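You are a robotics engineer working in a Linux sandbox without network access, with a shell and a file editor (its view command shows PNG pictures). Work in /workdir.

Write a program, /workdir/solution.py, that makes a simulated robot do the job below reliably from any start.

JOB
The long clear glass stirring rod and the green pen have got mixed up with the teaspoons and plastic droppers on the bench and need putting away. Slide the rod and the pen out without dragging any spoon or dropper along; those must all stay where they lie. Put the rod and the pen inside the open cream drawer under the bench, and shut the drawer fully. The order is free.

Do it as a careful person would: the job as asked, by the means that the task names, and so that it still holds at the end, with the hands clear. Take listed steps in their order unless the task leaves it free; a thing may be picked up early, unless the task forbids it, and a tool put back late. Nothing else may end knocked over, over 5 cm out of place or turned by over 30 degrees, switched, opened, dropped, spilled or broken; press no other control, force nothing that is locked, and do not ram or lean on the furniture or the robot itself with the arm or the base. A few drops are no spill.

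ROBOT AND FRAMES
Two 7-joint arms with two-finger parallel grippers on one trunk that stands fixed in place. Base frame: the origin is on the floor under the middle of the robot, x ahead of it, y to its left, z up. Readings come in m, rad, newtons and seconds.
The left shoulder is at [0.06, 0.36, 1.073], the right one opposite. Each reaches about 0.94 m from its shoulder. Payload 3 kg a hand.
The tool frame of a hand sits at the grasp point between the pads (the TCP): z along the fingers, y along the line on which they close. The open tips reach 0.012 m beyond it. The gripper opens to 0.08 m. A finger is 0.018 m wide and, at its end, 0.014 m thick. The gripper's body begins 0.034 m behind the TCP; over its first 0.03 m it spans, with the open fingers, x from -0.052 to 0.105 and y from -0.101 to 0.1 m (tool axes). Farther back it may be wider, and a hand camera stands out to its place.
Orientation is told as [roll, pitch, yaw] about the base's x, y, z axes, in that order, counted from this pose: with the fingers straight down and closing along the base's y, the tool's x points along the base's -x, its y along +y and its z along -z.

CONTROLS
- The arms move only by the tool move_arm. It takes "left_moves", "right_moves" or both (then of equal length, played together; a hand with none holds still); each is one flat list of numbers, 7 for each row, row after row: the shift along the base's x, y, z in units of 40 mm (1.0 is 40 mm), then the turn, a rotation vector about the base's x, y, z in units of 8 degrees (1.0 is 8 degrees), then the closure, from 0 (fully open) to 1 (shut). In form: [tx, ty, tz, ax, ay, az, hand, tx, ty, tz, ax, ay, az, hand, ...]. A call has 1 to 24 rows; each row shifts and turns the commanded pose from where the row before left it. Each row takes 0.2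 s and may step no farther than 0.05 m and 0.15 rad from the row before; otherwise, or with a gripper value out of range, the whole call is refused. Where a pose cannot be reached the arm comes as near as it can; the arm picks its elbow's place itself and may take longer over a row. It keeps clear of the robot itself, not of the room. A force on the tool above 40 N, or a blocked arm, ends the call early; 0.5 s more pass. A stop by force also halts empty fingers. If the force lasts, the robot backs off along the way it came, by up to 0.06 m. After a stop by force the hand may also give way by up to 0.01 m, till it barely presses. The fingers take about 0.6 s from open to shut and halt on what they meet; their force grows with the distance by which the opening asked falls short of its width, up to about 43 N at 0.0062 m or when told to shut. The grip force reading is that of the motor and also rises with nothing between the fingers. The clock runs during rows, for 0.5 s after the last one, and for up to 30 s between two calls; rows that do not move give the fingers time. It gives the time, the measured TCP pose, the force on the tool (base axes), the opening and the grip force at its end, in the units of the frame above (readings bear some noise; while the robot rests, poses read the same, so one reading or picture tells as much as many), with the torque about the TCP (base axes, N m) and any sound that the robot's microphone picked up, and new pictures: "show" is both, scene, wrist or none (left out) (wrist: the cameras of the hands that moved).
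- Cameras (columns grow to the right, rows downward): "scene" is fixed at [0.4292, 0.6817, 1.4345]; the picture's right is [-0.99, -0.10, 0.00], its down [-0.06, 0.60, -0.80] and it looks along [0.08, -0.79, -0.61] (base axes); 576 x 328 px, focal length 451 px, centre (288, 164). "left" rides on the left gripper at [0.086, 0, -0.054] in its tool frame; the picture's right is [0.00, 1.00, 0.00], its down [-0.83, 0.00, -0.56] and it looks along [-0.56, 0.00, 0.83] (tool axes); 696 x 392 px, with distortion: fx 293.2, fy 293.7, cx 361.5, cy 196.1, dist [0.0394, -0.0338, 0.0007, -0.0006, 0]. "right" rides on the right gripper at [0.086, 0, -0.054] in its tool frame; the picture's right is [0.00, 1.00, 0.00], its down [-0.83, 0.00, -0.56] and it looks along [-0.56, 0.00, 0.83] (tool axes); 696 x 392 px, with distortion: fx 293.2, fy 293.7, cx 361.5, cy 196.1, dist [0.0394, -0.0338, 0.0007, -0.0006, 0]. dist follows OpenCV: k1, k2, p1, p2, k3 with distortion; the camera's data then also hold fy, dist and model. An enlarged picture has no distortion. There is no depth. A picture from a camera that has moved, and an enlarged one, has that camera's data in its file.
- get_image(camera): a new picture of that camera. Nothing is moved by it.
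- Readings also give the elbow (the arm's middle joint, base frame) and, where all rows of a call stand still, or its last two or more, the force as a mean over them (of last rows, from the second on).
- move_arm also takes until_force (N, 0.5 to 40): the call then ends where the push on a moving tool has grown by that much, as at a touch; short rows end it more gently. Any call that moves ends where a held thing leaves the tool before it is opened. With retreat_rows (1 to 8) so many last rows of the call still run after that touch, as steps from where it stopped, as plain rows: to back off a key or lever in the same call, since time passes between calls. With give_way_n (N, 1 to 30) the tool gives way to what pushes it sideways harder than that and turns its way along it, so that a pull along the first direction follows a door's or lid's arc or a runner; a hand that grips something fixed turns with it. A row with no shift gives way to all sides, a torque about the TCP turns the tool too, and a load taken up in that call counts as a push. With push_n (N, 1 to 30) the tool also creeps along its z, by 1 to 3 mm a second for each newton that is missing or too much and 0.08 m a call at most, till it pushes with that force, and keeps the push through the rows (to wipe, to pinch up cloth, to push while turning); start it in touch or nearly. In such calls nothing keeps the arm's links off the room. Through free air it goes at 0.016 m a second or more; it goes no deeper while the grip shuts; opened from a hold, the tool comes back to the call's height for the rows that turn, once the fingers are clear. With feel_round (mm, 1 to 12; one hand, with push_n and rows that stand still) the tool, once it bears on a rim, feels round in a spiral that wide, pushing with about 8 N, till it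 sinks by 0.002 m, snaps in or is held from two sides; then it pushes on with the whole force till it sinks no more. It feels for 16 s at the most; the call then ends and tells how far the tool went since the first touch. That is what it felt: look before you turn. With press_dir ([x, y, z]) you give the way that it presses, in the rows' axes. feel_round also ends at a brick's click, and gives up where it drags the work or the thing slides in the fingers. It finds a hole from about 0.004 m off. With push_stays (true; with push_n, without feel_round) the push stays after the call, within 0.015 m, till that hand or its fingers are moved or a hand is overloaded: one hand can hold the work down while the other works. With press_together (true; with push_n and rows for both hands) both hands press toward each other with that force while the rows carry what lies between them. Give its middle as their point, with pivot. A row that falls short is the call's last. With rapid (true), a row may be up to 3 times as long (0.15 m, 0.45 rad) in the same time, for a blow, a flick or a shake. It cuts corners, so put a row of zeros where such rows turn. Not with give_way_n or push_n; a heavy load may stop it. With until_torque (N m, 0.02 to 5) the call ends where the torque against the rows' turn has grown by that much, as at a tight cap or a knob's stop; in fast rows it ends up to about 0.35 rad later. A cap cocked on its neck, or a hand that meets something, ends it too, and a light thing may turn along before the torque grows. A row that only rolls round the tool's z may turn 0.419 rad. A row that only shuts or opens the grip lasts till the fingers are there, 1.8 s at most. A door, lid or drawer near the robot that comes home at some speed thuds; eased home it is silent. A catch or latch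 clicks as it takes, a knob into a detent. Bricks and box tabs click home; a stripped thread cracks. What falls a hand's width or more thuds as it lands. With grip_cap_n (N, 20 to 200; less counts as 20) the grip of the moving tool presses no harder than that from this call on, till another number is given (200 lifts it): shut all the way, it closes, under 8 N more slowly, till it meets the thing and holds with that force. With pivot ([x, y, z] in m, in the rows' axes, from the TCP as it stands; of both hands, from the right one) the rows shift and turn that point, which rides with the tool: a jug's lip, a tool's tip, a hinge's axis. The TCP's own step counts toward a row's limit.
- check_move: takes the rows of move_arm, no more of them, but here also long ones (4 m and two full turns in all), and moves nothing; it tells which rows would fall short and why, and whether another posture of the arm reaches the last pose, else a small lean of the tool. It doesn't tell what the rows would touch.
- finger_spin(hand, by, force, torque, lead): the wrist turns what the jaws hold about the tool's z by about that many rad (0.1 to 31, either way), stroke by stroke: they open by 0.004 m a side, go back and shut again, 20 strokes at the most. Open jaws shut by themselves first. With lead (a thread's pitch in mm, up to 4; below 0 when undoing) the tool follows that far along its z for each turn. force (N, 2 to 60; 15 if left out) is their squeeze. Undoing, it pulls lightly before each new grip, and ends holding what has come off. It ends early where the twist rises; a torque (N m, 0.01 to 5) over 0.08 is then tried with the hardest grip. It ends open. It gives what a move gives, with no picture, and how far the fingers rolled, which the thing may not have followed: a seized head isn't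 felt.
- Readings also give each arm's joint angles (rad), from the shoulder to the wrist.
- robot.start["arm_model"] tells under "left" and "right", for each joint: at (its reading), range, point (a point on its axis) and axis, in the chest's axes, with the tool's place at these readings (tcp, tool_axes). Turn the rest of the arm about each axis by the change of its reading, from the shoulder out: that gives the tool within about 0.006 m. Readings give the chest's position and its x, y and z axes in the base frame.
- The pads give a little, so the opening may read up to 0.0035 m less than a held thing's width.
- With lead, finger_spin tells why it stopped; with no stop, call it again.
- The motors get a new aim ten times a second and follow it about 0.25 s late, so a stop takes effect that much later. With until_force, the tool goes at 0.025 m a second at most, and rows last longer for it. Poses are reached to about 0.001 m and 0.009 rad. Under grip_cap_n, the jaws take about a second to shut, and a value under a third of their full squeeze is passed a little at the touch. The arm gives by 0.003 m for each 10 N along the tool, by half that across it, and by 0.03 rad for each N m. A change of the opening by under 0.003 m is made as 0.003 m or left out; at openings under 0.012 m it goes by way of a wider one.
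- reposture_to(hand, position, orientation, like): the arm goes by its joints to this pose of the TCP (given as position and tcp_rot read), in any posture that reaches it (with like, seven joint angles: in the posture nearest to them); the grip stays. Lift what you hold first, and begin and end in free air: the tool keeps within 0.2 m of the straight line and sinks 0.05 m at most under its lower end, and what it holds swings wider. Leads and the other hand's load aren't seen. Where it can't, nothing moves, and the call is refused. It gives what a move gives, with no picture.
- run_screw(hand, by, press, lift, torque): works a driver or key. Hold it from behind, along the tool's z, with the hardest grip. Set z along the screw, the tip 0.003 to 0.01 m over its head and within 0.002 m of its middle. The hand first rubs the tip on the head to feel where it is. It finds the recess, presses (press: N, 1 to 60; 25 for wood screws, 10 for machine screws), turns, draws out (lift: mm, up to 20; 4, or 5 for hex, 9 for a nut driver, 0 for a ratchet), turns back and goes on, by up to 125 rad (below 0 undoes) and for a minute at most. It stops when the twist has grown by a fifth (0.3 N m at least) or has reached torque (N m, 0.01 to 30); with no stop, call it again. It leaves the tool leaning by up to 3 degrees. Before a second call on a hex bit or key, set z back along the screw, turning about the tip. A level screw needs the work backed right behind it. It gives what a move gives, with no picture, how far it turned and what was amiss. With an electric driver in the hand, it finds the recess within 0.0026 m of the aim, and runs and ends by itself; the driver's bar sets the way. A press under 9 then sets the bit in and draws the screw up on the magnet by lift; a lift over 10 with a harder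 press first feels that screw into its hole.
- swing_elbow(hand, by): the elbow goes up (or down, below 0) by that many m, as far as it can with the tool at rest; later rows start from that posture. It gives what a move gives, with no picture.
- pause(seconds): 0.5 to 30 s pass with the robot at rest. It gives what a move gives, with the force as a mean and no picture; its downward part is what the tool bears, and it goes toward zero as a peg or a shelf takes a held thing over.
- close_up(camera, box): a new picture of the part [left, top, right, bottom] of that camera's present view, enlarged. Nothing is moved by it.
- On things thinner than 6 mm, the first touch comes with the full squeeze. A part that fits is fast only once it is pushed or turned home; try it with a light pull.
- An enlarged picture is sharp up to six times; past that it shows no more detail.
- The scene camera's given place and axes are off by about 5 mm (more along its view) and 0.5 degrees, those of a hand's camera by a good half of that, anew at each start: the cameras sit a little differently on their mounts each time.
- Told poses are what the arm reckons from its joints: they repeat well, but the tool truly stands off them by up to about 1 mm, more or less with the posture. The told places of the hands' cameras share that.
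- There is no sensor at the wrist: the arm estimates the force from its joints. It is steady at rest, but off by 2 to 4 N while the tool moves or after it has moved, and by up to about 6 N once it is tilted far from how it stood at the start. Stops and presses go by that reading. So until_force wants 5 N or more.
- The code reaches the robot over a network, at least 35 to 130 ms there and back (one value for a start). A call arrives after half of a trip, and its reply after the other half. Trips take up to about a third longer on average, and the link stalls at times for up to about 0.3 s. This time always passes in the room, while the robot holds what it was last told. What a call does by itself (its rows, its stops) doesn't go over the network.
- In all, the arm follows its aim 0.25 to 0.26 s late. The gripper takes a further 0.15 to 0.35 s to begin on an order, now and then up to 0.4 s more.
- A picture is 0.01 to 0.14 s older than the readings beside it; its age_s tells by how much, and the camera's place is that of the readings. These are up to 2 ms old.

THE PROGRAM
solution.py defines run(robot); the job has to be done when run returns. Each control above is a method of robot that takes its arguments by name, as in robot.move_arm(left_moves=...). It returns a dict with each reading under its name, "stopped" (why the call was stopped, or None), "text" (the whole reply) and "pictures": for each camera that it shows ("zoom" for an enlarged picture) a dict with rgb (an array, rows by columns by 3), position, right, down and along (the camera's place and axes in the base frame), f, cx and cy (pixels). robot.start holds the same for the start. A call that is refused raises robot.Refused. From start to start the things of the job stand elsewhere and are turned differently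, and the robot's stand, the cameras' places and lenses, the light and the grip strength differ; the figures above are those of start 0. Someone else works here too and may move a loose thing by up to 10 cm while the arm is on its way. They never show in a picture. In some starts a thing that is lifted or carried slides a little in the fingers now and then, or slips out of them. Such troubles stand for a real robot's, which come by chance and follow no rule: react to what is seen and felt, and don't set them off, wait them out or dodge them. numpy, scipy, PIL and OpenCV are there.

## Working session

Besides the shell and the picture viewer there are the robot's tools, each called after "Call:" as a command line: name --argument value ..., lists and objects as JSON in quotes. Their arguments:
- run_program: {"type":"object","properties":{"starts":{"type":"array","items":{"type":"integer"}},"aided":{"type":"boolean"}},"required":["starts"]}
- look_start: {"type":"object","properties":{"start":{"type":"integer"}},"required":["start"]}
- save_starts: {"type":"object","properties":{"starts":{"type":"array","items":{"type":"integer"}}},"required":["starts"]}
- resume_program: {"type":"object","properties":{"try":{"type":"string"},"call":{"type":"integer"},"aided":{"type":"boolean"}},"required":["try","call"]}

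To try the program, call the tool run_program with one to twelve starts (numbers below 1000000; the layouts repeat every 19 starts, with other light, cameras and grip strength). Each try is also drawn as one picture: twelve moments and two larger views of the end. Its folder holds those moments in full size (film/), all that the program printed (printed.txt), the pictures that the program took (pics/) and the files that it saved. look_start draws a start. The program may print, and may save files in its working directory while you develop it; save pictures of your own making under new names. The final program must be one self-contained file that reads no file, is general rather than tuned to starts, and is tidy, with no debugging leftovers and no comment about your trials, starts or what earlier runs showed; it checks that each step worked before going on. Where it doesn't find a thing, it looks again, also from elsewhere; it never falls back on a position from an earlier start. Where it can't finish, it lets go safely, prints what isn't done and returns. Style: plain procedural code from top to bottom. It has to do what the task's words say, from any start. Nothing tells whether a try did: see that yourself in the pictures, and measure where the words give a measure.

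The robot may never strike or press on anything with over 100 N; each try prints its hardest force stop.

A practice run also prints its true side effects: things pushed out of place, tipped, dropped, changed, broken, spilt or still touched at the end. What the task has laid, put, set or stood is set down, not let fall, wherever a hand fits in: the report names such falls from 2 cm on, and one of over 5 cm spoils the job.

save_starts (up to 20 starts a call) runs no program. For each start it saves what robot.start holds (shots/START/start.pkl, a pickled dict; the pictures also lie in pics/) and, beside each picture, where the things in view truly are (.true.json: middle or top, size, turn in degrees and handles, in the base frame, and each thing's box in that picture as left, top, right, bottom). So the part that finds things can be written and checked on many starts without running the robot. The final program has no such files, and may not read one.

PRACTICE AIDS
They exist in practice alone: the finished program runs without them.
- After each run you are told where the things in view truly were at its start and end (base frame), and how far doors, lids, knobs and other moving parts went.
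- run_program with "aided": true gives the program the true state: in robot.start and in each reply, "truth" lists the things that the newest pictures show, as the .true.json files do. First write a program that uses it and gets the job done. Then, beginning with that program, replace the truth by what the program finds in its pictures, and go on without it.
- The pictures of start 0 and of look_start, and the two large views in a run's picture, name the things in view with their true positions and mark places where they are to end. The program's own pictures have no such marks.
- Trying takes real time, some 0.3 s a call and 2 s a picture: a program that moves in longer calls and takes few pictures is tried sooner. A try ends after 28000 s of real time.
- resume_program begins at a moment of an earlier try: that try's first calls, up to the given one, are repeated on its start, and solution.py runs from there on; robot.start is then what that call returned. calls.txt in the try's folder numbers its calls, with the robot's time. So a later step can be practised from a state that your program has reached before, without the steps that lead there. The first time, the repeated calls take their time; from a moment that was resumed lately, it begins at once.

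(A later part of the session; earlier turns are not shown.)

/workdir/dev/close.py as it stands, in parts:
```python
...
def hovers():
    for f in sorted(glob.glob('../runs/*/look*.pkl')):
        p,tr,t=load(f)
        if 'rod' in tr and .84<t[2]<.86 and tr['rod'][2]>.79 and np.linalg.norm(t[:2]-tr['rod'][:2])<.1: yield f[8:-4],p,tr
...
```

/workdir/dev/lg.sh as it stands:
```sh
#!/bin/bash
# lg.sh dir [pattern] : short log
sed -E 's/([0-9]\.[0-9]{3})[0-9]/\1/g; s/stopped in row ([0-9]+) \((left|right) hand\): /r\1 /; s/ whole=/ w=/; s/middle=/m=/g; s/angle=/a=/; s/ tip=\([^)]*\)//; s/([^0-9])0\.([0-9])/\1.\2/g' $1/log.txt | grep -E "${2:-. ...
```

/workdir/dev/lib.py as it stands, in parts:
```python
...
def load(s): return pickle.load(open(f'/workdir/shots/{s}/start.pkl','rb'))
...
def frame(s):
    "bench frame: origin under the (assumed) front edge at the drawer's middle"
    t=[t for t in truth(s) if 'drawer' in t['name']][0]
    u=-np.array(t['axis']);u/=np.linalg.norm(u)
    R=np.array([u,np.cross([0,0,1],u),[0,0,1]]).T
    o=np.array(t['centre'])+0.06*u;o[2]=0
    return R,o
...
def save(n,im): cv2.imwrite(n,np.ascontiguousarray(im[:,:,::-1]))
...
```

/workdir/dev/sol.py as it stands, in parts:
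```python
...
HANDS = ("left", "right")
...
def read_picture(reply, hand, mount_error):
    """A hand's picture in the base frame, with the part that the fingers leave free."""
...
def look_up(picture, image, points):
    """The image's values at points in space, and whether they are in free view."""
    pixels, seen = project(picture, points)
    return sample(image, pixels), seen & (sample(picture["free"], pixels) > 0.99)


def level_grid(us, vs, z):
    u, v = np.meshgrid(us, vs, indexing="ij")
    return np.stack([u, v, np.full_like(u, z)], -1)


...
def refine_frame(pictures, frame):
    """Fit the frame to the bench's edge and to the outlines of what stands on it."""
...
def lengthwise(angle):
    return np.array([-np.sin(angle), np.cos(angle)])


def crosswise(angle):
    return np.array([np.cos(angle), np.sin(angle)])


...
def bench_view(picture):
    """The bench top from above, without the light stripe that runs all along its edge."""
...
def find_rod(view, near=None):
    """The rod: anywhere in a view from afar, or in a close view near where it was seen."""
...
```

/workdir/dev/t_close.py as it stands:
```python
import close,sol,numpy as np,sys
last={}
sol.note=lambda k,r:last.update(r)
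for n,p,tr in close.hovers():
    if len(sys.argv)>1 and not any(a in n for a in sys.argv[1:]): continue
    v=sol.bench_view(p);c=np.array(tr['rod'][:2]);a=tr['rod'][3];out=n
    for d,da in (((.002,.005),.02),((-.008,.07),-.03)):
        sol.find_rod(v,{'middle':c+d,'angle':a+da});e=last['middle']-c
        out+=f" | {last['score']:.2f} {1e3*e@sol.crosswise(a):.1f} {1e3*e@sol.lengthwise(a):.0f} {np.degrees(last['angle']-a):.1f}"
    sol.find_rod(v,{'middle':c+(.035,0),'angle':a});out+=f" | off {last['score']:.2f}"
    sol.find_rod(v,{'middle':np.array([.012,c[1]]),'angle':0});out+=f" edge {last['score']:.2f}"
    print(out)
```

View /workdir/dev/r.png

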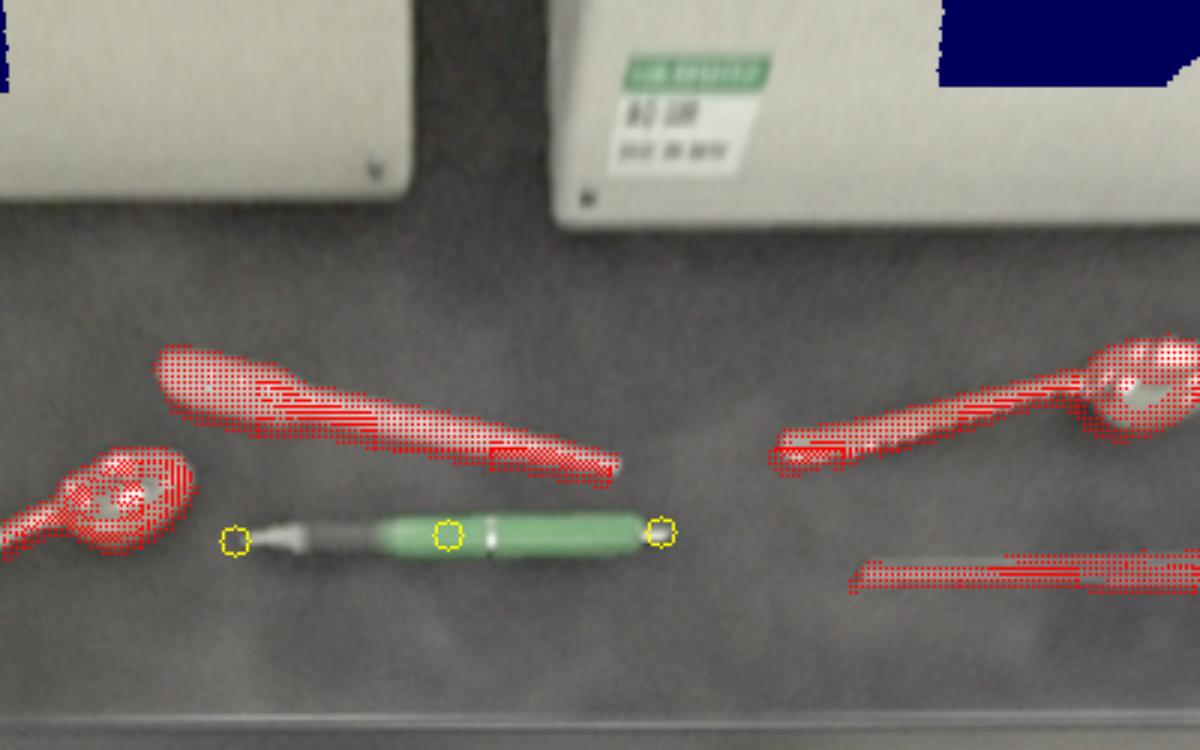

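```bash
cd /workdir/dev; python3 t_close.py; ./lg.sh ../runs/011_start0 "rod" | head -20
```

```text
008_start3/look08 | 0.46 0.0 -0 0.4 | 0.47 0.1 1 0.0 | off 0.11 edge 0.08
008_start3/look10 | 0.41 0.0 -2 0.4 | 0.40 -0.6 -1 -0.5 | off 0.13 edge 0.07
008_start3/look12 | 0.46 -0.5 -1 0.4 | 0.48 -0.1 -0 0.3 | off 0.11 edge 0.07
009_start16/look11 | 0.35 -0.5 2 -0.1 | 0.34 -0.6 2 0.0 | off 0.24 edge 0.18
009_start16/look12 | 0.35 -0.5 3 0.1 | 0.35 -0.4 2 -0.2 | off 0.04 edge 0.21
009_start17/look07 | 0.44 -0.7 -6 -0.1 | 0.25 -0.5 -104 2.3 | off 0.03 edge 0.09
009_start17/look08 | 0.45 -0.7 -7 0.1 | 0.28 0.5 -103 2.3 | off 0.00 edge 0.09
009_start2/look10 | 0.49 -1.3 12 -0.6 | 0.06 -56.3 236 2.3 | off 0.02 edge 0.06
009_start2/look11 | 0.48 -1.3 11 -0.6 | 0.00 -31.0 253 0.8 | off 0.02 edge 0.05
009_start7/look10 | 0.33 0.5 -25 2.1 | 0.19 -1.2 20 2.3 | off 0.13 edge 0.35
009_start7/look11 | 0.31 0.9 -30 1.6 | 0.17 0.6 -176 -1.2 | off 0.12 edge 0.32
011_start0/look08 | 0.34 -0.1 -62 -0.1 | 0.35 -0.3 -61 0.0 | off 0.00 edge 0.12
011_start0/look10 | 0.34 0.4 -45 -0.1 | 0.35 0.2 -45 0.0 | off 0.00 edge 0.11
011_start0/look12 | 0.33 0.2 -61 0.1 | 0.33 0.3 -71 0.3 | off 0.00 edge 0.12
011_start0/look14 | 0.32 0.2 -62 0.1 | 0.32 0.2 -44 -0.2 | off 0.00 edge 0.12
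011_start0/look16 | 0.34 0.1 -33 0.1 | 0.34 0.2 -34 0.0 | off 0.00 edge 0.11
011_start0/look18 | 0.35 0.1 -41 0.1 | 0.35 0.2 -51 0.0 | off 0.00 edge 0.12
011_start1/look09 | 0.51 -0.5 -4 -0.1 | 0.51 -0.9 -4 0.0 | off 0.01 edge 0.03
011_start1/look10 | 0.52 -0.6 -4 -0.4 | 0.52 -0.7 -5 -0.2 | off 0.01 edge 0.01
011_start12/look08 | 0.44 -0.5 3 0.1 | 0.43 -0.6 2 0.3 | off 0.09 edge 0.13
011_start12/look09 | 0.46 -0.5 2 -0.1 | 0.47 -0.4 3 0.0 | off 0.09 edge 0.13
011_start4/look16 | 0.38 -1.0 -4 0.1 | 0.37 -0.9 -4 0.0 | off 0.07 edge 0.09
011_start4/look17 | 0.38 -1.0 -4 0.1 | 0.37 -0.9 -4 0.0 | off 0.07 edge 0.01
011_start5/look08 | 0.43 0.5 -1 -0.1 | 0.44 0.0 -2 0.5 | off 0.03 edge 0.08
011_start5/look09 | 0.33 0.3 -19 0.6 | 0.32 0.4 -41 0.5 | off 0.08 edge 0.07
011_start5/look10 | 0.33 0.5 -14 0.1 | 0.33 0.3 -14 0.3 | off 0.06 edge 0.08
011_start6/look08 | 0.41 0.5 -3 -0.1 | 0.41 0.7 -3 -0.2 | off 0.01 edge 0.13
011_start6/look09 | 0.41 0.9 -3 -0.4 | 0.41 0.5 -3 0.0 | off 0.00 edge 0.16
LOOK 0 left 5.700 (-.200 .050 .969 .000 .154) {rod=(.052 .051 .803 .001) out=.250 pen=(.043 .277 .805 .001)}
LOOK 1 left 18.600 (-.199 .050 .970 -.001 .152) {rod=(.052 .051 .803 .001) out=.306 pen=(.043 .277 .805 .001)}
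LOOK 2 left 20.700 (-.030 .130 1.000 -.001 -.119) {rod=(.052 .051 .803 .001) out=.306 pen=(.043 .277 .805 .001)}
LOOK 3 left 23.300 (-.030 .282 1.000 -.001 -.120) {rod=(.052 .051 .803 .001) out=.306 pen=(.043 .277 .805 .001)}
LOOK 4 left 28.300 (.020 .303 .851 -1.584 .000) {rod=(.052 .051 .803 .001) out=.306 pen=(.043 .277 .805 .001)}
LOOK 5 left 29.800 (.016 .305 .850 -1.583 -.000) {rod=(.052 .051 .803 .001) out=.306 pen=(.043 .277 .805 .001)}
LOOK 6 left 56.300 (-.128 .060 .680 -1.572 -.002) {rod=(.052 .051 .803 .001) out=.306 pen=(-.096 .029 .588 .001)}
LOOK 7 left 62.000 (-.030 .130 1.000 -.001 -.124) {rod=(.052 .051 .803 .001) out=.306 pen=(-.096 .029 .588 .001)}
rod {m=(.050 .050) a=.000 w=True score=.456}
found rod {m=(.050 .050) a=.000 w=True score=.456} 3856
LOOK 8 right 73.400 (.042 .002 .848 1.570 -.001) {rod=(.052 .051 .803 .001) out=.306 pen=(-.096 .029 .588 .001)}
rodnear {m=(.052 -.010) a=.004 w=False score=.339}
line rod {m=(.052 -.010) a=.004 w=False score=.339}
TROUBLE the rod no longer lies where it was seen 73.400
LOOK 9 right 77.500 (-.029 .129 .999 -.002 -.120) {rod=(.052 .051 .803 .001) out=.306 pen=(-.096 .029 .588 .001)}
rod {m=(.050 .052) a=.000 w=True score=.533}
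found rod {m=(.050 .052) a=.000 w=True score=.533} 3710
LOOK 10 right 83.400 (.043 .027 .848 1.570 -.003) {rod=(.052 .051 .803 .001) out=.306 pen=(-.096 .029 .588 .001)}
rodnear {m=(.052 .006) a=.000 w=False score=.343}
line rod {m=(.052 .006) a=.000 w=False score=.343}
```

```bash
cd /workdir/dev; cat > t_prof.py <<'E'
import close,sol,numpy as np,cv2,lib,sys
import matplotlib; matplotlib.use('Agg'); import matplotlib.pyplot as plt
from sol import *
L=[x for x in close.hovers()]
sel=[x for x in L if x[0] in ('008_start3/look08','009_start16/look11','009_start17/look07','009_start2/look10','009_start7/look10','011_start0/look08','011_start0/look10','011_start1/look09','011_start12/look08','011_start4/look16','011_start5/look09','011_start6/look08')]
fig,ax=plt.subplots(6,2,figsize=(14,10))
for (n,p,tr),a in zip(sel,ax.ravel()):
    c=np.array(tr['rod'][:2]);ang=tr['rod'][3]
    across,along=np.arange(-.018,.018,.0005),np.arange(-.25,.25,.001)
    places = c + across[:, None, None] * crosswise(ang) + along[:, None] * lengthwise(ang)
    points = np.dstack([places, np.full(places.shape[:2], .804)])
    light, seen = look_up(p, p["log"], points)
    seen &= places[..., 0] > 0.002
    for K,col in ((9,'b'),(21,'r')):
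        lines = cv2.morphologyEx(cv2.blur(light, (9, 1)), cv2.MORPH_TOPHAT, np.ones((K, 1), np.uint8))
        band = cv2.blur(np.minimum(lines, 0.12) * seen, (5, 15))
        shows = cv2.blur(seen.astype(np.float32), (5, 15)) > 0.7
        g=np.median(band[shows])
        a.plot(along,np.where(shows[36],band[36]-g,np.nan),col)
        a.plot(along,np.where(shows[62],band[62]-g,np.nan),col+':')
    a.axvline(-.125,c='k');a.axvline(.125,c='k');a.set_title(n,fontsize=8);a.set_ylim(-.02,.1);a.set_xlim(-.25,.25)
plt.tight_layout();plt.savefig('r.png',dpi=90)
E
python3 t_prof.py
```

```text
Traceback (most recent call last):
  File "/workdir/dev/t_prof.py", line 2, in <module>
    import matplotlib; matplotlib.use('Agg'); import matplotlib.pyplot as plt
    ^^^^^^^^^^^^^^^^^
ModuleNotFoundError: No module named 'matplotlib'
```

View /workdir/dev/r.png

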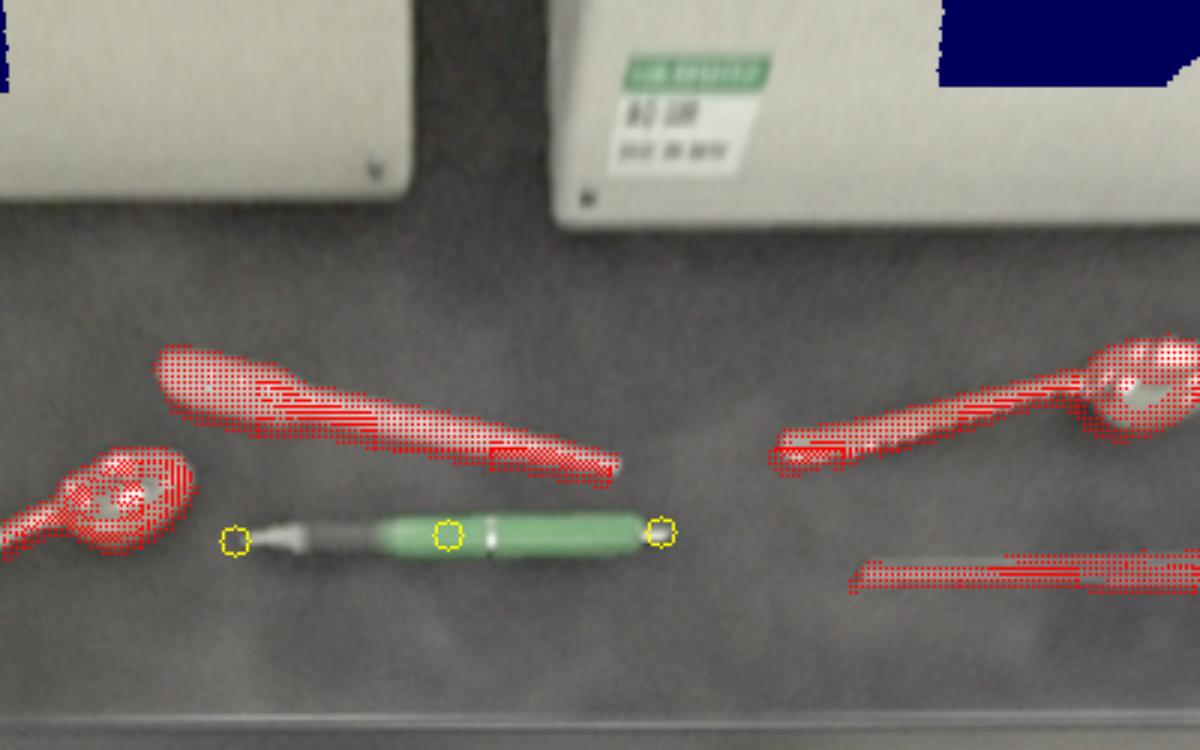

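```bash
cd /workdir/dev; cat > t_prof.py <<'E'
import close,sol,numpy as np,cv2,lib,sys
from sol import *
L=[x for x in close.hovers()]
sel=[x for x in L if x[0] in ('008_start3/look08','009_start16/look11','009_start17/look07','009_start2/look10','009_start7/look10','011_start0/look08','011_start0/look10','011_start1/look09','011_start12/look08','011_start4/look16','011_start5/look09','011_start6/look08')]
ims=[]
for (n,p,tr) in sel:
    c=np.array(tr['rod'][:2]);ang=tr['rod'][3]
    across,along=np.arange(-.018,.018,.0005),np.arange(-.25,.25,.001)
    places = c + across[:, None, None] * crosswise(ang) + along[:, None] * lengthwise(ang)
    points = np.dstack([places, np.full(places.shape[:2], .804)])
    light, seen = look_up(p, p["log"], points)
    seen &= places[..., 0] > 0.002
    im=np.full((130,500,3),255,'u1');Y=lambda y:int(105-y*1000)
    cv2.line(im,(0,Y(0)),(500,Y(0)),(0,0,0));cv2.line(im,(125,0),(125,130),(0,0,0));cv2.line(im,(375,0),(375,130),(0,0,0))
    for K,col in ((9,(0,0,255)),(21,(255,0,0))):
        lines = cv2.morphologyEx(cv2.blur(light, (9, 1)), cv2.MORPH_TOPHAT, np.ones((K, 1), np.uint8))
        band = cv2.blur(np.minimum(lines, 0.12) * seen, (5, 15))
        shows = cv2.blur(seen.astype(np.float32), (5, 15)) > 0.7
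        g=np.median(band[shows])
        for x in range(500):
            if shows[36,x]: cv2.circle(im,(x,Y(band[36,x]-g)),1,col,-1)
            if shows[62,x]: cv2.circle(im,(x,Y(band[62,x]-g)),0,col,-1)
    cv2.putText(im,n,(2,12),0,.4,(0,0,0))
    k=np.dstack([np.clip((light-np.median(light[seen]))*350+90,0,255).astype('u1')]*3);k[~seen]=(0,0,90)
    ims.append(np.vstack([im,k]))
lib.save('r.png',np.vstack([np.hstack(ims[i:i+3]) for i in range(0,12,3)]))
E
python3 t_prof.py
```

```text
(no output)
```

View /workdir/dev/r.png

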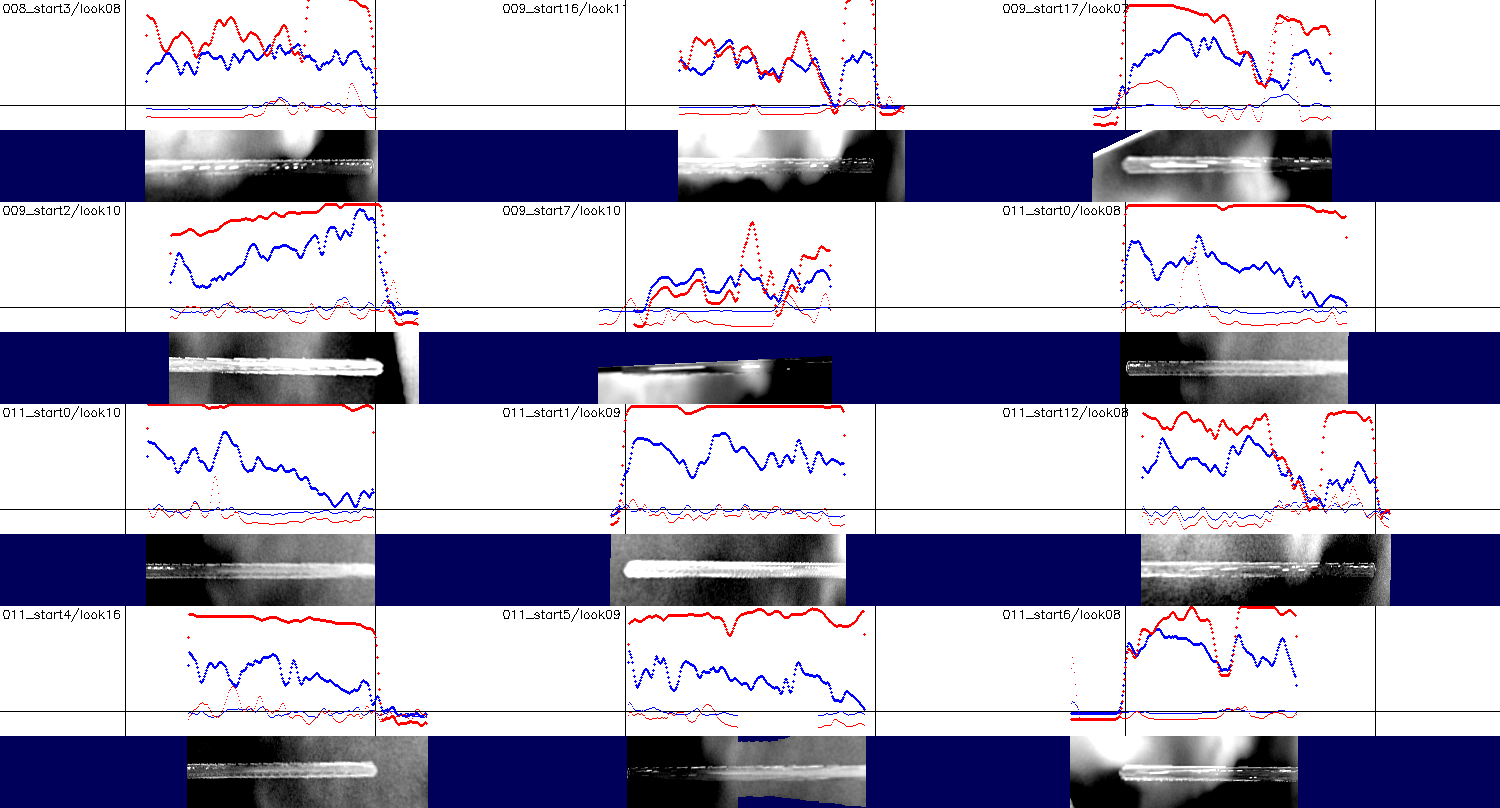

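```bash
cd /workdir/dev; cat > t_close2.py <<'E'
import close,sol,numpy as np,sys,cv2
from sol import *
last={}
sol.note=lambda k,r:last.update(r)
def mk(Ks,clip,scale,bias):
  def glint_votes(view, middle, angle, across, along):
    places = middle + across[:, None, None] * crosswise(angle) + along[:, None] * lengthwise(angle)
    points = np.dstack([places, np.full(places.shape[:2], view["z"])])
    light, seen = look_up(view["picture"], view["picture"]["log"], points)
    seen &= places[..., 0] > 0.002
    light=cv2.blur(light, (9, 1))
    lines = np.mean([np.minimum(cv2.morphologyEx(light, cv2.MORPH_TOPHAT, np.ones((K, 1), np.uint8)),clip) for K in Ks],0)
    band = cv2.blur(lines * seen, (5, 15))
    shows = cv2.blur(seen.astype(np.float32), (5, 15)) > 0.7
    grain = np.median(band[shows]) if shows.any() else 0
    return (np.tanh((band - grain) / scale) - bias) * shows, shows
  return glint_votes
H=[(n,sol.bench_view(p),tr) for n,p,tr in close.hovers()]
for par in [((21,),.12,.05,.35),((9,21),.12,.045,.35),((9,21),.12,.06,.3),((19,),.15,.07,.3)]:
  sol.glint_votes=mk(*par);R=[]
  for n,v,tr in H:
    c=np.array(tr['rod'][:2]);a=tr['rod'][3]
    sol.find_rod(v,{'middle':c+(.002,.005),'angle':a+.02});e=last['middle']-c
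    r=[last['score'],1e3*e@sol.crosswise(a),1e3*e@sol.lengthwise(a),np.degrees(last['angle']-a)]
    sol.find_rod(v,{'middle':c+(.035,0),'angle':a});r.append(last['score'])
    sol.find_rod(v,{'middle':np.array([.012,c[1]]),'angle':0});r.append(last['score'])
    R.append(r)
  R=np.array(R);np.set_printoptions(precision=2,suppress=True,linewidth=220)
  print(par)
  for k,nm in enumerate('score across along ang off edge'.split()): print(' ',nm,' '.join(('%.2f' if k in(0,4,5) else '%.1f' if k!=2 else '%.0f')%x for x in R[:,k]))
E
python3 t_close2.py
```

```text
((21,), 0.12, 0.05, 0.35)
  score 0.49 0.44 0.48 0.31 0.32 0.47 0.47 0.53 0.53 0.33 0.26 0.55 0.56 0.56 0.56 0.56 0.56 0.55 0.55 0.46 0.48 0.47 0.47 0.56 0.57 0.57 0.39 0.40
  across -0.0 -0.0 -0.5 -0.5 -0.5 -1.2 -0.6 -1.3 -1.3 0.9 2.5 -0.4 0.0 0.1 0.0 0.0 0.0 -0.5 -0.5 -0.5 -0.5 -1.0 -1.0 0.0 0.1 0.0 0.5 1.0
  along 2 0 1 3 3 -5 -6 12 11 -25 -45 -28 -1 -13 -2 -1 1 -4 -5 2 2 5 5 -2 -10 -3 -2 -2
  ang -0.1 0.1 -0.1 -0.1 0.1 -0.1 0.4 -0.4 -0.4 2.9 2.4 0.1 0.1 0.1 0.1 0.1 0.1 -0.1 -0.1 0.1 -0.1 0.4 0.1 0.1 0.4 0.4 -0.1 -0.4
  off 0.19 0.25 0.19 0.27 0.05 0.34 0.13 0.08 0.08 0.43 0.40 0.01 0.01 0.00 0.02 0.00 0.00 0.09 0.10 0.21 0.18 0.17 0.10 0.06 0.10 0.10 0.18 0.19
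  edge 0.05 0.33 0.05 0.30 0.32 0.23 0.19 0.19 0.20 0.36 0.29 0.11 0.11 0.11 0.11 0.11 0.11 0.15 0.16 0.10 0.10 0.11 0.00 0.11 0.09 0.08 0.32 0.32
((9, 21), 0.12, 0.045, 0.35)
  score 0.47 0.42 0.46 0.32 0.32 0.45 0.46 0.51 0.51 0.32 0.26 0.49 0.51 0.50 0.50 0.51 0.51 0.53 0.53 0.45 0.47 0.44 0.44 0.52 0.51 0.51 0.40 0.40
  across -0.0 -0.0 -0.5 -0.5 -0.5 -0.7 -0.7 -1.3 -1.3 1.0 1.3 -0.4 0.0 0.1 0.0 0.0 0.0 -0.5 -0.6 -0.5 -0.5 -1.0 -1.0 0.0 0.1 0.0 0.5 1.0
  along 1 -1 0 2 3 -5 -6 12 11 -25 -30 -28 -1 -13 -2 -1 1 -4 -5 2 2 4 4 -2 -10 -3 -2 -2
  ang -0.1 0.1 -0.1 -0.1 0.1 0.1 0.1 -0.6 -0.6 2.1 2.4 0.1 0.1 0.1 0.1 0.1 0.1 -0.1 -0.4 0.1 -0.1 0.1 0.1 0.1 0.4 0.4 -0.1 -0.4
  off 0.16 0.20 0.16 0.25 0.05 0.23 0.06 0.04 0.04 0.34 0.32 0.00 0.00 0.00 0.00 0.00 0.00 0.04 0.04 0.16 0.13 0.13 0.08 0.03 0.09 0.08 0.11 0.11
  edge 0.05 0.19 0.05 0.16 0.18 0.14 0.13 0.17 0.17 0.34 0.28 0.11 0.11 0.11 0.11 0.11 0.11 0.07 0.09 0.10 0.09 0.10 0.00 0.09 0.07 0.07 0.20 0.20
((9, 21), 0.12, 0.06, 0.3)
  score 0.42 0.37 0.41 0.28 0.28 0.42 0.43 0.50 0.50 0.26 0.20 0.45 0.47 0.47 0.46 0.47 0.47 0.51 0.51 0.40 0.42 0.41 0.41 0.48 0.46 0.46 0.38 0.39
  across -0.0 -0.0 -0.5 -0.5 -0.5 -1.2 -0.7 -1.3 -1.3 1.0 1.3 -0.4 0.0 0.1 0.0 0.0 0.0 -0.5 -0.6 -0.5 -0.5 -1.0 -1.0 0.0 0.1 0.0 0.5 1.0
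  along 1 -1 0 2 2 -5 -6 12 11 -25 -30 -28 -1 -13 -2 -1 1 -3 -4 2 2 4 4 -2 -10 -3 -2 -2
  ang -0.1 0.1 -0.1 -0.1 0.1 0.1 0.1 -0.6 -0.6 2.1 2.4 0.1 0.1 0.1 0.1 0.1 0.1 -0.1 -0.4 0.1 -0.1 0.1 0.1 0.1 0.4 0.4 -0.1 -0.4
  off 0.15 0.17 0.14 0.23 0.04 0.19 0.05 0.03 0.03 0.30 0.28 0.00 0.00 0.00 0.00 0.00 0.00 0.04 0.03 0.13 0.11 0.13 0.08 0.03 0.08 0.07 0.09 0.09
  edge 0.05 0.15 0.04 0.12 0.15 0.12 0.11 0.15 0.15 0.29 0.23 0.10 0.11 0.11 0.11 0.10 0.11 0.05 0.06 0.08 0.08 0.08 0.00 0.08 0.06 0.05 0.16 0.16
((19,), 0.15, 0.07, 0.3)
  score 0.50 0.44 0.49 0.31 0.31 0.49 0.50 0.57 0.57 0.30 0.21 0.59 0.60 0.60 0.59 0.60 0.60 0.58 0.58 0.49 0.50 0.50 0.50 0.59 0.60 0.60 0.41 0.42
  across -0.0 -0.0 -0.5 -0.5 -0.5 -1.2 -0.7 -1.3 -1.3 0.9 1.7 -0.4 0.0 0.1 0.0 0.0 0.0 -0.5 -0.5 -0.5 -0.5 -1.0 -1.0 0.0 0.1 0.0 0.5 1.0
  along 1 0 1 2 3 -5 -6 12 11 -25 -30 -28 -1 -13 -2 -1 1 -4 -5 2 2 5 4 -2 -10 -3 -1 -2
  ang -0.1 0.1 -0.1 -0.1 0.1 0.1 0.1 -0.4 -0.4 2.9 2.1 0.1 0.1 0.1 0.1 0.1 0.1 -0.1 -0.1 0.1 -0.1 0.1 0.1 0.4 0.4 0.4 -0.1 -0.4
  off 0.18 0.22 0.18 0.27 0.05 0.27 0.08 0.06 0.06 0.38 0.37 0.00 0.01 0.00 0.01 0.00 0.00 0.06 0.05 0.20 0.17 0.20 0.10 0.06 0.11 0.11 0.13 0.13
  edge 0.05 0.23 0.05 0.19 0.22 0.17 0.15 0.18 0.19 0.32 0.24 0.11 0.11 0.11 0.11 0.11 0.11 0.10 0.11 0.10 0.10 0.11 0.00 0.10 0.08 0.07 0.23 0.23
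```

```bash
cd /workdir/dev; for d in ../runs/008* ../runs/009* ../runs/011*; do echo $d; ./lg.sh $d "push|touch" 220; done; ls ../runs/011_start1; grep -n "40" ../runs/011_start1/calls.txt | head -3 | cut -c1-200
```

```text
../runs/008_start3
touch r9 the force on the tool changed by as much as was asked; the commanded pose now lies on the row's line, as far along as the tool got (.037 .388 .812 -1.565 .000) (1.500 -.300 2.000)
touch r8 the force on the tool changed by as much as was asked; the commanded pose now lies on the row's line, as far along as the tool got (-.095 .059 .596 -1.572 -.002) (-1.200 -.700 .100)
push1 None (-.022 .000 -.001 -.002 .004) (-16.200 -1.700 -1.400)
push2 r17 the force on the tool passed its limit at 46 N (the readings are from after the stop); the commanded pose is now the measured one (-.001 .000 -.002 .001 .012) (-2.100 -.800 .000)
../runs/009_start12
../runs/009_start16
touch r9 TOUCH (.034 .411 .812 -1.575 .002) (.100 .600 1.800)
touch r8 TOUCH (-.094 .059 .596 -1.574 .000) (.700 .400 2.000)
touch r9 TOUCH (.044 .160 .813 -1.571 -.000) (1.900 .300 1.200)
touch r9 TOUCH (-.128 .049 .596 -1.569 .000) (1.100 -.200 1.400)
push1 None (-.021 -.000 -.001 -.004 .003) (-13.200 .900 -.600)
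push2 r17 TOUCH (.002 -.000 -.001 -.004 .008) (.800 -1.200 1.800)
../runs/009_start17
touch r10 TOUCH (.018 .271 .812 -1.195 -.002) (-1.800 1.000 .500)
touch r8 TOUCH (-.095 .060 .595 -1.567 -.002) (.700 .300 -.100)
touch r10 TOUCH (.044 .031 .812 -1.805 -.003) (-.700 .400 .600)
touch r8 TOUCH (-.121 -.000 .596 -1.570 .000) (.100 .200 .200)
push1 None (-.020 -.001 -.000 -.002 .003) (-9.000 -8.000 1.200)
push2 r15 TOUCH (.001 -.000 -.000 -.003 .001) (-.100 -3.900 .300)
../runs/009_start2
touch r10 TOUCH (.027 .010 .812 1.470 -.004) (.000 .100 1.400)
touch r9 TOUCH (-.094 -.059 .596 1.574 -.004) (.800 -.800 2.100)
touch r9 TOUCH (.159 -.059 .812 1.222 -.007) (-.600 .700 1.100)
touch r9 TOUCH (-.127 .000 .596 1.573 -.002) (1.800 .500 .700)
push1 None (-.021 .001 -.001 .001 .007) (-12.800 -.200 -2.700)
push2 r16 TOUCH (.000 .001 -.001 .003 .012) (-1.300 -.900 -1.000)
../runs/009_start7
touch r9 TOUCH (.022 .240 .812 -1.635 .000) (.400 -.200 .900)
touch r9 TOUCH (-.094 .059 .595 -1.570 .000) (-.600 -.900 -.300)
touch r10 TOUCH (.006 .097 .812 -1.599 .000) (.100 -.800 1.200)
touch r10 TOUCH (-.128 -.001 .595 -1.571 .002) (1.000 .500 2.200)
push1 None (-.020 -.000 -.001 .002 .006) (-11.400 -.600 -3.600)
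push2 r16 TOUCH (.002 -.000 -.000 .001 .003) (-.300 -.600 -4.000)
../runs/011_start0
touch r9 TOUCH (.015 .304 .812 -1.583 -.000) (-2.900 -.600 2.000)
touch r9 TOUCH (-.095 .060 .596 -1.574 .000) (-2.000 1.300 -.400)
push1 None (-.019 .000 -.003 .004 .005) (-18.900 .100 -1.400)
push2 r16 TOUCH (.003 .000 -.003 .005 .010) (-2.900 .200 2.000)
../runs/011_start1
touch r9 the force on the tool passed its limit at 40 N (the readings are from after the stop); the commanded pose is now the measured one (.038 .393 .812 -1.573 -.002) (.300 2.200 .000)
touch r9 TOUCH (-.094 .060 .595 -1.574 .000) (.500 2.800 -.200)
touch r10 TOUCH (.109 -.006 .811 -1.471 .002) (.300 1.800 1.300)
touch r10 TOUCH (-.129 .008 .595 -1.569 -.000) (.600 1.100 1.200)
push1 None (-.023 -.000 .000 -.000 .003) (-9.500 -8.000 .800)
push2 None (.001 -.000 .000 .000 .006) (-19.100 -12.400 .600)
../runs/011_start12
touch r10 TOUCH (.038 .361 .812 -1.737 -.002) (.100 .100 .400)
touch r9 TOUCH (-.095 .060 .596 -1.577 .004) (-.700 -1.000 .500)
touch r9 TOUCH (.044 .154 .812 -1.568 .002) (.400 .600 .900)
touch r9 TOUCH (-.126 .032 .596 -1.568 -.004) (-.700 .700 .600)
push1 None (-.022 -.000 -.000 .004 .010) (-19.500 -2.600 1.400)
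push2 r17 TOUCH (.002 .000 -.001 .004 .015) (-2.600 -1.100 -.100)
../runs/011_start4
touch r10 TOUCH (.042 .161 .812 1.570 -.003) (.800 -.200 -.300)
touch r9 TOUCH (-.129 .017 .596 1.574 .006) (.100 -1.000 -.200)
push1 None (-.021 -.001 -.001 .005 .002) (-13.000 -12.800 1.400)
push2 None (.004 -.001 -.003 .005 .005) (-16.900 -17.300 -.100)
../runs/011_start5
touch r10 TOUCH (.018 .252 .812 -1.627 .000) (.200 -1.500 .300)
touch r9 TOUCH (-.093 .059 .596 -1.569 .002) (-.300 .000 2.600)
touch r10 TOUCH (.049 .012 .812 1.577 .000) (-.900 -.400 .300)
touch r9 TOUCH (-.127 -.008 .596 1.576 .002) (-.700 -1.500 -.900)
push1 None (-.020 .001 -.001 -.002 .008) (-17.600 -3.600 -2.700)
push2 r16 TOUCH (.001 .001 -.002 .001 .012) (-2.300 -1.100 -1.700)
../runs/011_start6
touch r9 TOUCH (.037 .352 .813 -1.591 -.002) (-2.500 .700 -.500)
touch r9 TOUCH (-.095 .059 .597 -1.572 .003) (-1.200 .100 1.300)
touch r9 TOUCH (.042 .034 .813 -1.571 .002) (-.300 -.900 .600)
touch r9 TOUCH (-.126 -.025 .597 -1.571 -.002) (-.700 -.300 -.300)
push1 None (-.020 -.000 -.000 -.000 .001) (-17.500 2.400 -.900)
push2 r15 TOUCH (.000 .000 -.001 .001 -.004) (-4.500 1.000 -4.800)
calls.txt
film
film.png
log.txt
look00.pkl
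look01.pkl
look02.pkl
look03.pkl
look04.pkl
look05.pkl
look06.pkl
look07.pkl
look08.pkl
look09.pkl
look10.pkl
look11.pkl
look12.pkl
look13.pkl
pics
printed.txt
solution.py
25:25 40.2 s move_arm
40:40 71.0 s move_arm
```

```bash
cd /workdir/dev; cat t_bench.py; cat > t_ref.py <<'E'
import lib,sol,pickle,numpy as np,glob,time
from sol import *
sol.note=lambda *a:None
for d in sorted(glob.glob('../runs/0[01][0189]_*')):
    s=int(d.split('start')[1]);fs=sorted(glob.glob(d+'/look*.pkl'))
    if len(fs)<3: continue
    R,o=lib.frame(s);yaw=np.arctan2(R[1,0],R[0,0])
    st=lib.load(s);fr,me,h,r,tr=pickle.load(open(fs[0],'rb'))
    P=[read_picture(st,h,me[h]) for h in HANDS]
    Q=[]
    for f in fs[:4]:
        fr,me,h,r,tr=pickle.load(open(f,'rb'));Q.append(read_picture(r,h,me[h]))
    def err(f):
        e=(f[:2]-o[:2])@R[:2,:2];return '%5.1f %5.1f %5.2f |'%(e[0]*1e3,e[1]*1e3,np.degrees(f[2]-yaw))
    print(d[8:].ljust(12),err(fr),err(refine_frame(P+Q[:1],fr)),err(refine_frame(Q[:1],fr)),err(refine_frame(Q[2:3],fr)),err(refine_frame(P+Q[:3],fr)))
E
python3 t_ref.py
```

```text
import lib,sol,numpy as np,time,sys
E=[]
for s in range(76):
    d=lib.load(s);R,o=lib.frame(s);t=time.time()
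    me={h:sol.camera_mount_error(d,h) for h in sol.HANDS}
    pics=[sol.read_picture(d,h,me[h]) for h in sol.HANDS]
    f,q=sol.fit_bench(pics)
    e=(np.array([f[0],f[1],0])-o)@R
    E.append([e[0]*1e3,e[1]*1e3,np.degrees(f[2]-np.arctan2(R[1,0],R[0,0])),q,time.time()-t])
    if abs(e[0])>.003 or abs(e[1])>.004 or q<.7 or min(np.abs(me[h]).max() for h in me)==0: print(s,np.round(E[-1],2),me)
E=np.array(E);np.set_printoptions(precision=2,suppress=True);print(E.mean(0),E.std(0),E.min(0),E.max(0))
008_start3     3.1  -1.4  0.39 |   2.9  -1.4  0.39 |   2.0   8.1  0.48 |   1.1   0.3  0.10 |   1.7  -0.6  0.25 |
009_start16   -0.7   0.9  0.15 |  -1.2   1.7 -0.02 |  -1.5   4.5 -0.17 |  -1.0   3.1 -0.01 |  -1.1   2.2 -0.01 |
009_start17   -0.3  -1.9  0.18 |  -0.9  -1.2  0.03 |  -1.6 -13.7 -0.04 |  -1.9   0.7 -0.12 |  -1.2  -0.5 -0.04 |
009_start2     0.3  -0.4 -0.03 |   0.6  -0.3 -0.07 |   1.3   7.0 -0.21 |  -0.9   1.5 -0.49 |   0.4  -0.2 -0.18 |
009_start7    -0.7  -2.2  0.38 |  -0.8  -2.2  0.39 |  -1.3  -0.6  0.41 |  -1.1   0.9  0.59 |  -0.7   0.9  0.42 |
011_start0    -2.2   0.6 -0.10 |  -2.4   0.9 -0.17 |  -2.2   6.9 -0.41 |  -1.9   1.4  0.02 |  -2.2   1.5 -0.14 |
011_start1    -0.9   0.2  0.23 |  -1.2   0.1  0.25 |  -1.6  -7.4  0.38 |  -2.6   1.0  0.40 |  -1.4   0.2  0.28 |
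011_start12   -1.2   0.3 -0.01 |  -1.3   0.4 -0.04 |  -1.4  13.5 -0.15 |  -1.6   2.8 -0.01 |  -1.4   2.5 -0.04 |
011_start4    -1.7  -0.0 -0.02 |  -0.8  -0.0  0.03 |   0.5  -3.2 -0.05 |  -1.6   2.5  0.38 |  -1.2   3.0  0.16 |
011_start5     0.1   1.4  0.13 |   0.5   1.2  0.13 |   1.4   6.1  0.15 |   1.0   2.5  0.10 |   0.8   2.2  0.13 |
011_start6     0.9  -3.2  0.03 |   1.9  -3.9  0.17 |   2.1  -0.1  0.26 |  -0.5   0.1 -0.43 |   1.0  -3.5  0.02 |
```

```bash
cd /workdir/dev; time python3 t_bench.py
```

```text
3 [ 3.14 -1.44  0.39  0.79  1.48] {'left': array([-0.00274336,  0.00367965,  0.00115575]), 'right': array([-7.14096359e-07,  2.48984591e-04,  7.00587776e-04])}
5 [0.1  1.37 0.13 0.69 1.4 ] {'left': array([0.00292805, 0.00262879, 0.00010498]), 'right': array([ 0.00243595, -0.00246459,  0.00047514])}
11 [-2.01 -0.14 -0.15  0.65  1.36] {'left': array([ 0.00031513, -0.00205691,  0.00211076]), 'right': array([-0.00183422,  0.0004562 ,  0.00266183])}
20 [ 0.95 -0.2   0.3   0.64  1.11] {'left': array([ 0.00160291, -0.0003896 , -0.00060624]), 'right': array([ 0.00131409, -0.00458482,  0.00342372])}
24 [ 0.93 -0.61 -0.12  0.66  1.39] {'left': array([-5.13582232e-03, -2.41822800e-06,  4.64673546e-03]), 'right': array([-0.00558866, -0.0003138 ,  0.0017569 ])}
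29 [-1.56 -0.23  0.16  0.66  1.35] {'left': array([ 0.00143353,  0.00040999, -0.00173309]), 'right': array([-0.00215766, -0.00026081,  0.00168516])}
30 [-0.18 -0.36  0.2   0.66  1.39] {'left': array([ 0.00292647, -0.00102176, -0.00581691]), 'right': array([ 0.00129011, -0.00264081, -0.00083269])}
46 [-1.14 -0.23 -0.02  0.7   1.08] {'left': array([ 3.60809372e-03, -3.28008520e-05, -1.03045793e-03]), 'right': array([-0.00183754, -0.00080238,  0.00373446])}
55 [ 1.59  3.08 -0.23  0.64  0.89] {'left': array([ 6.24851516e-04, -3.92308940e-03,  5.10739610e-06]), 'right': array([ 0.00297599, -0.00224722, -0.0022317 ])}
60 [ 1.44 -0.22  0.32  0.65  1.18] {'left': array([-0.00154529, -0.00485035,  0.00029088]), 'right': array([ 0.00327102, -0.00013648,  0.00038123])}
62 [-1.49 -1.22 -0.08  0.62  1.48] {'left': array([-0.00061629, -0.00108827,  0.00257641]), 'right': array([-0.00047205,  0.00053833, -0.00337114])}
63 [ 5.19 -1.82  0.82  0.78  1.42] {'left': array([-1.56354463e-04,  5.17529058e-05, -1.99349852e-04]), 'right': array([-0.00445334, -0.0031545 ,  0.00572443])}
66 [-0.16  0.03  0.05  0.68  1.11] {'left': array([-0.00153974, -0.00300218, -0.00187127]), 'right': array([0.00159963, 0.00238369, 0.00150573])}
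71 [ 3.46 -4.05  0.56  0.79  1.07] {'left': array([-0.00016031,  0.00143997, -0.00418764]), 'right': array([ 0.00113015,  0.00108711, -0.00204825])}
[-0.01 -0.26  0.08  0.75  1.24] [1.33 1.34 0.2  0.05 0.19] [-2.25 -4.05 -0.28  0.62  0.83] [5.19 3.08 0.82 0.83 1.56]
real	1m35.217s
user	1m34.221s
sys	0m0.923s
```

```bash
cd /workdir/dev; for s in 1 12 5 6; do ./lg.sh ../runs/011_start$s "LOOK" 150 | tail -3; done; cat > v_dr.py <<'E'
import close,sol,lib,numpy as np,cv2,sys,glob
ims=[]
for d in sys.argv[1:]:
    fs=sorted(glob.glob(f'../runs/{d}/look*.pkl'));row=[]
    for f in fs[-3:-1]:
        p,tr,t=close.load(f)
        g=sol.level_grid(np.arange(.05,-.3,-.001),np.arange(.24,-.24,-.001),.586)
        im,seen=sol.look_up(p,p['log'],g)
        k=np.dstack([np.clip((im-cv2.GaussianBlur(im,(0,0),12))*1500+128,0,255).astype('u1')]*3);k[~seen]=(0,0,90)
        row.append(k)
        if f==fs[-2]: c,_=sol.look_up(p,p['rgb'],g);row.append(c)
    ims.append(np.hstack(row))
lib.save('r.png',np.vstack(ims))
E
python3 v_dr.py 011_start1 011_start12 011_start5
```

```text
LOOK 11 left 96.900 (-.129 .009 .679 -1.569 -.002) {rod=(-.129 -.004 .586 -.003) out=.307 pen=(-.093 .027 .587 -.003)}
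LOOK 12 left 102.300 (-.200 .050 .970 -.005 .148) {rod=(-.129 -.004 .586 -.003) out=.307 pen=(-.093 .027 .587 -.003)}
LOOK 13 left 136.900 (-.201 .049 .971 -.004 .145) {rod=(.179 -.005 .587 -.003) out=.000 pen=(.213 .026 .587 -.003)}
LOOK 10 left 97.000 (-.129 .033 .680 -1.568 -.005) {rod=(-.127 -.015 .586 .000) out=.304 pen=(-.088 .045 .588 .017)}
LOOK 11 left 102.500 (-.200 .051 .971 -.001 .150) {rod=(-.127 -.015 .586 .000) out=.304 pen=(-.088 .045 .588 .017)}
LOOK 12 right 143.400 (-.200 .049 .970 .000 .147) {rod=(.176 -.015 .587 .000) out=.000 pen=(.216 .045 .588 .017)}
LOOK 11 right 98.500 (-.127 -.008 .679 1.568 .002) {rod=(-.127 .022 .586 .015) out=.303 pen=(-.095 .086 .588 -.002)}
LOOK 12 right 104.200 (-.199 .050 .970 -.005 .148) {rod=(-.127 .022 .586 .015) out=.303 pen=(-.095 .086 .588 -.002)}
LOOK 13 right 140.800 (-.200 .050 .969 .001 .150) {rod=(.176 .022 .587 .015) out=.000 pen=(.208 .086 .588 -.002)}
LOOK 10 left 93.400 (-.128 -.024 .680 -1.572 -.002) {rod=(-.125 .013 .586 -.000) out=.303 pen=(-.093 .031 .587 .034)}
LOOK 11 left 99.100 (-.201 .051 .970 -.002 .154) {rod=(-.125 .013 .586 -.000) out=.303 pen=(-.093 .031 .587 .034)}
LOOK 12 left 134.200 (-.199 .050 .971 .001 .153) {rod=(.178 .013 .587 -.000) out=.000 pen=(.210 .031 .587 .034)}
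```

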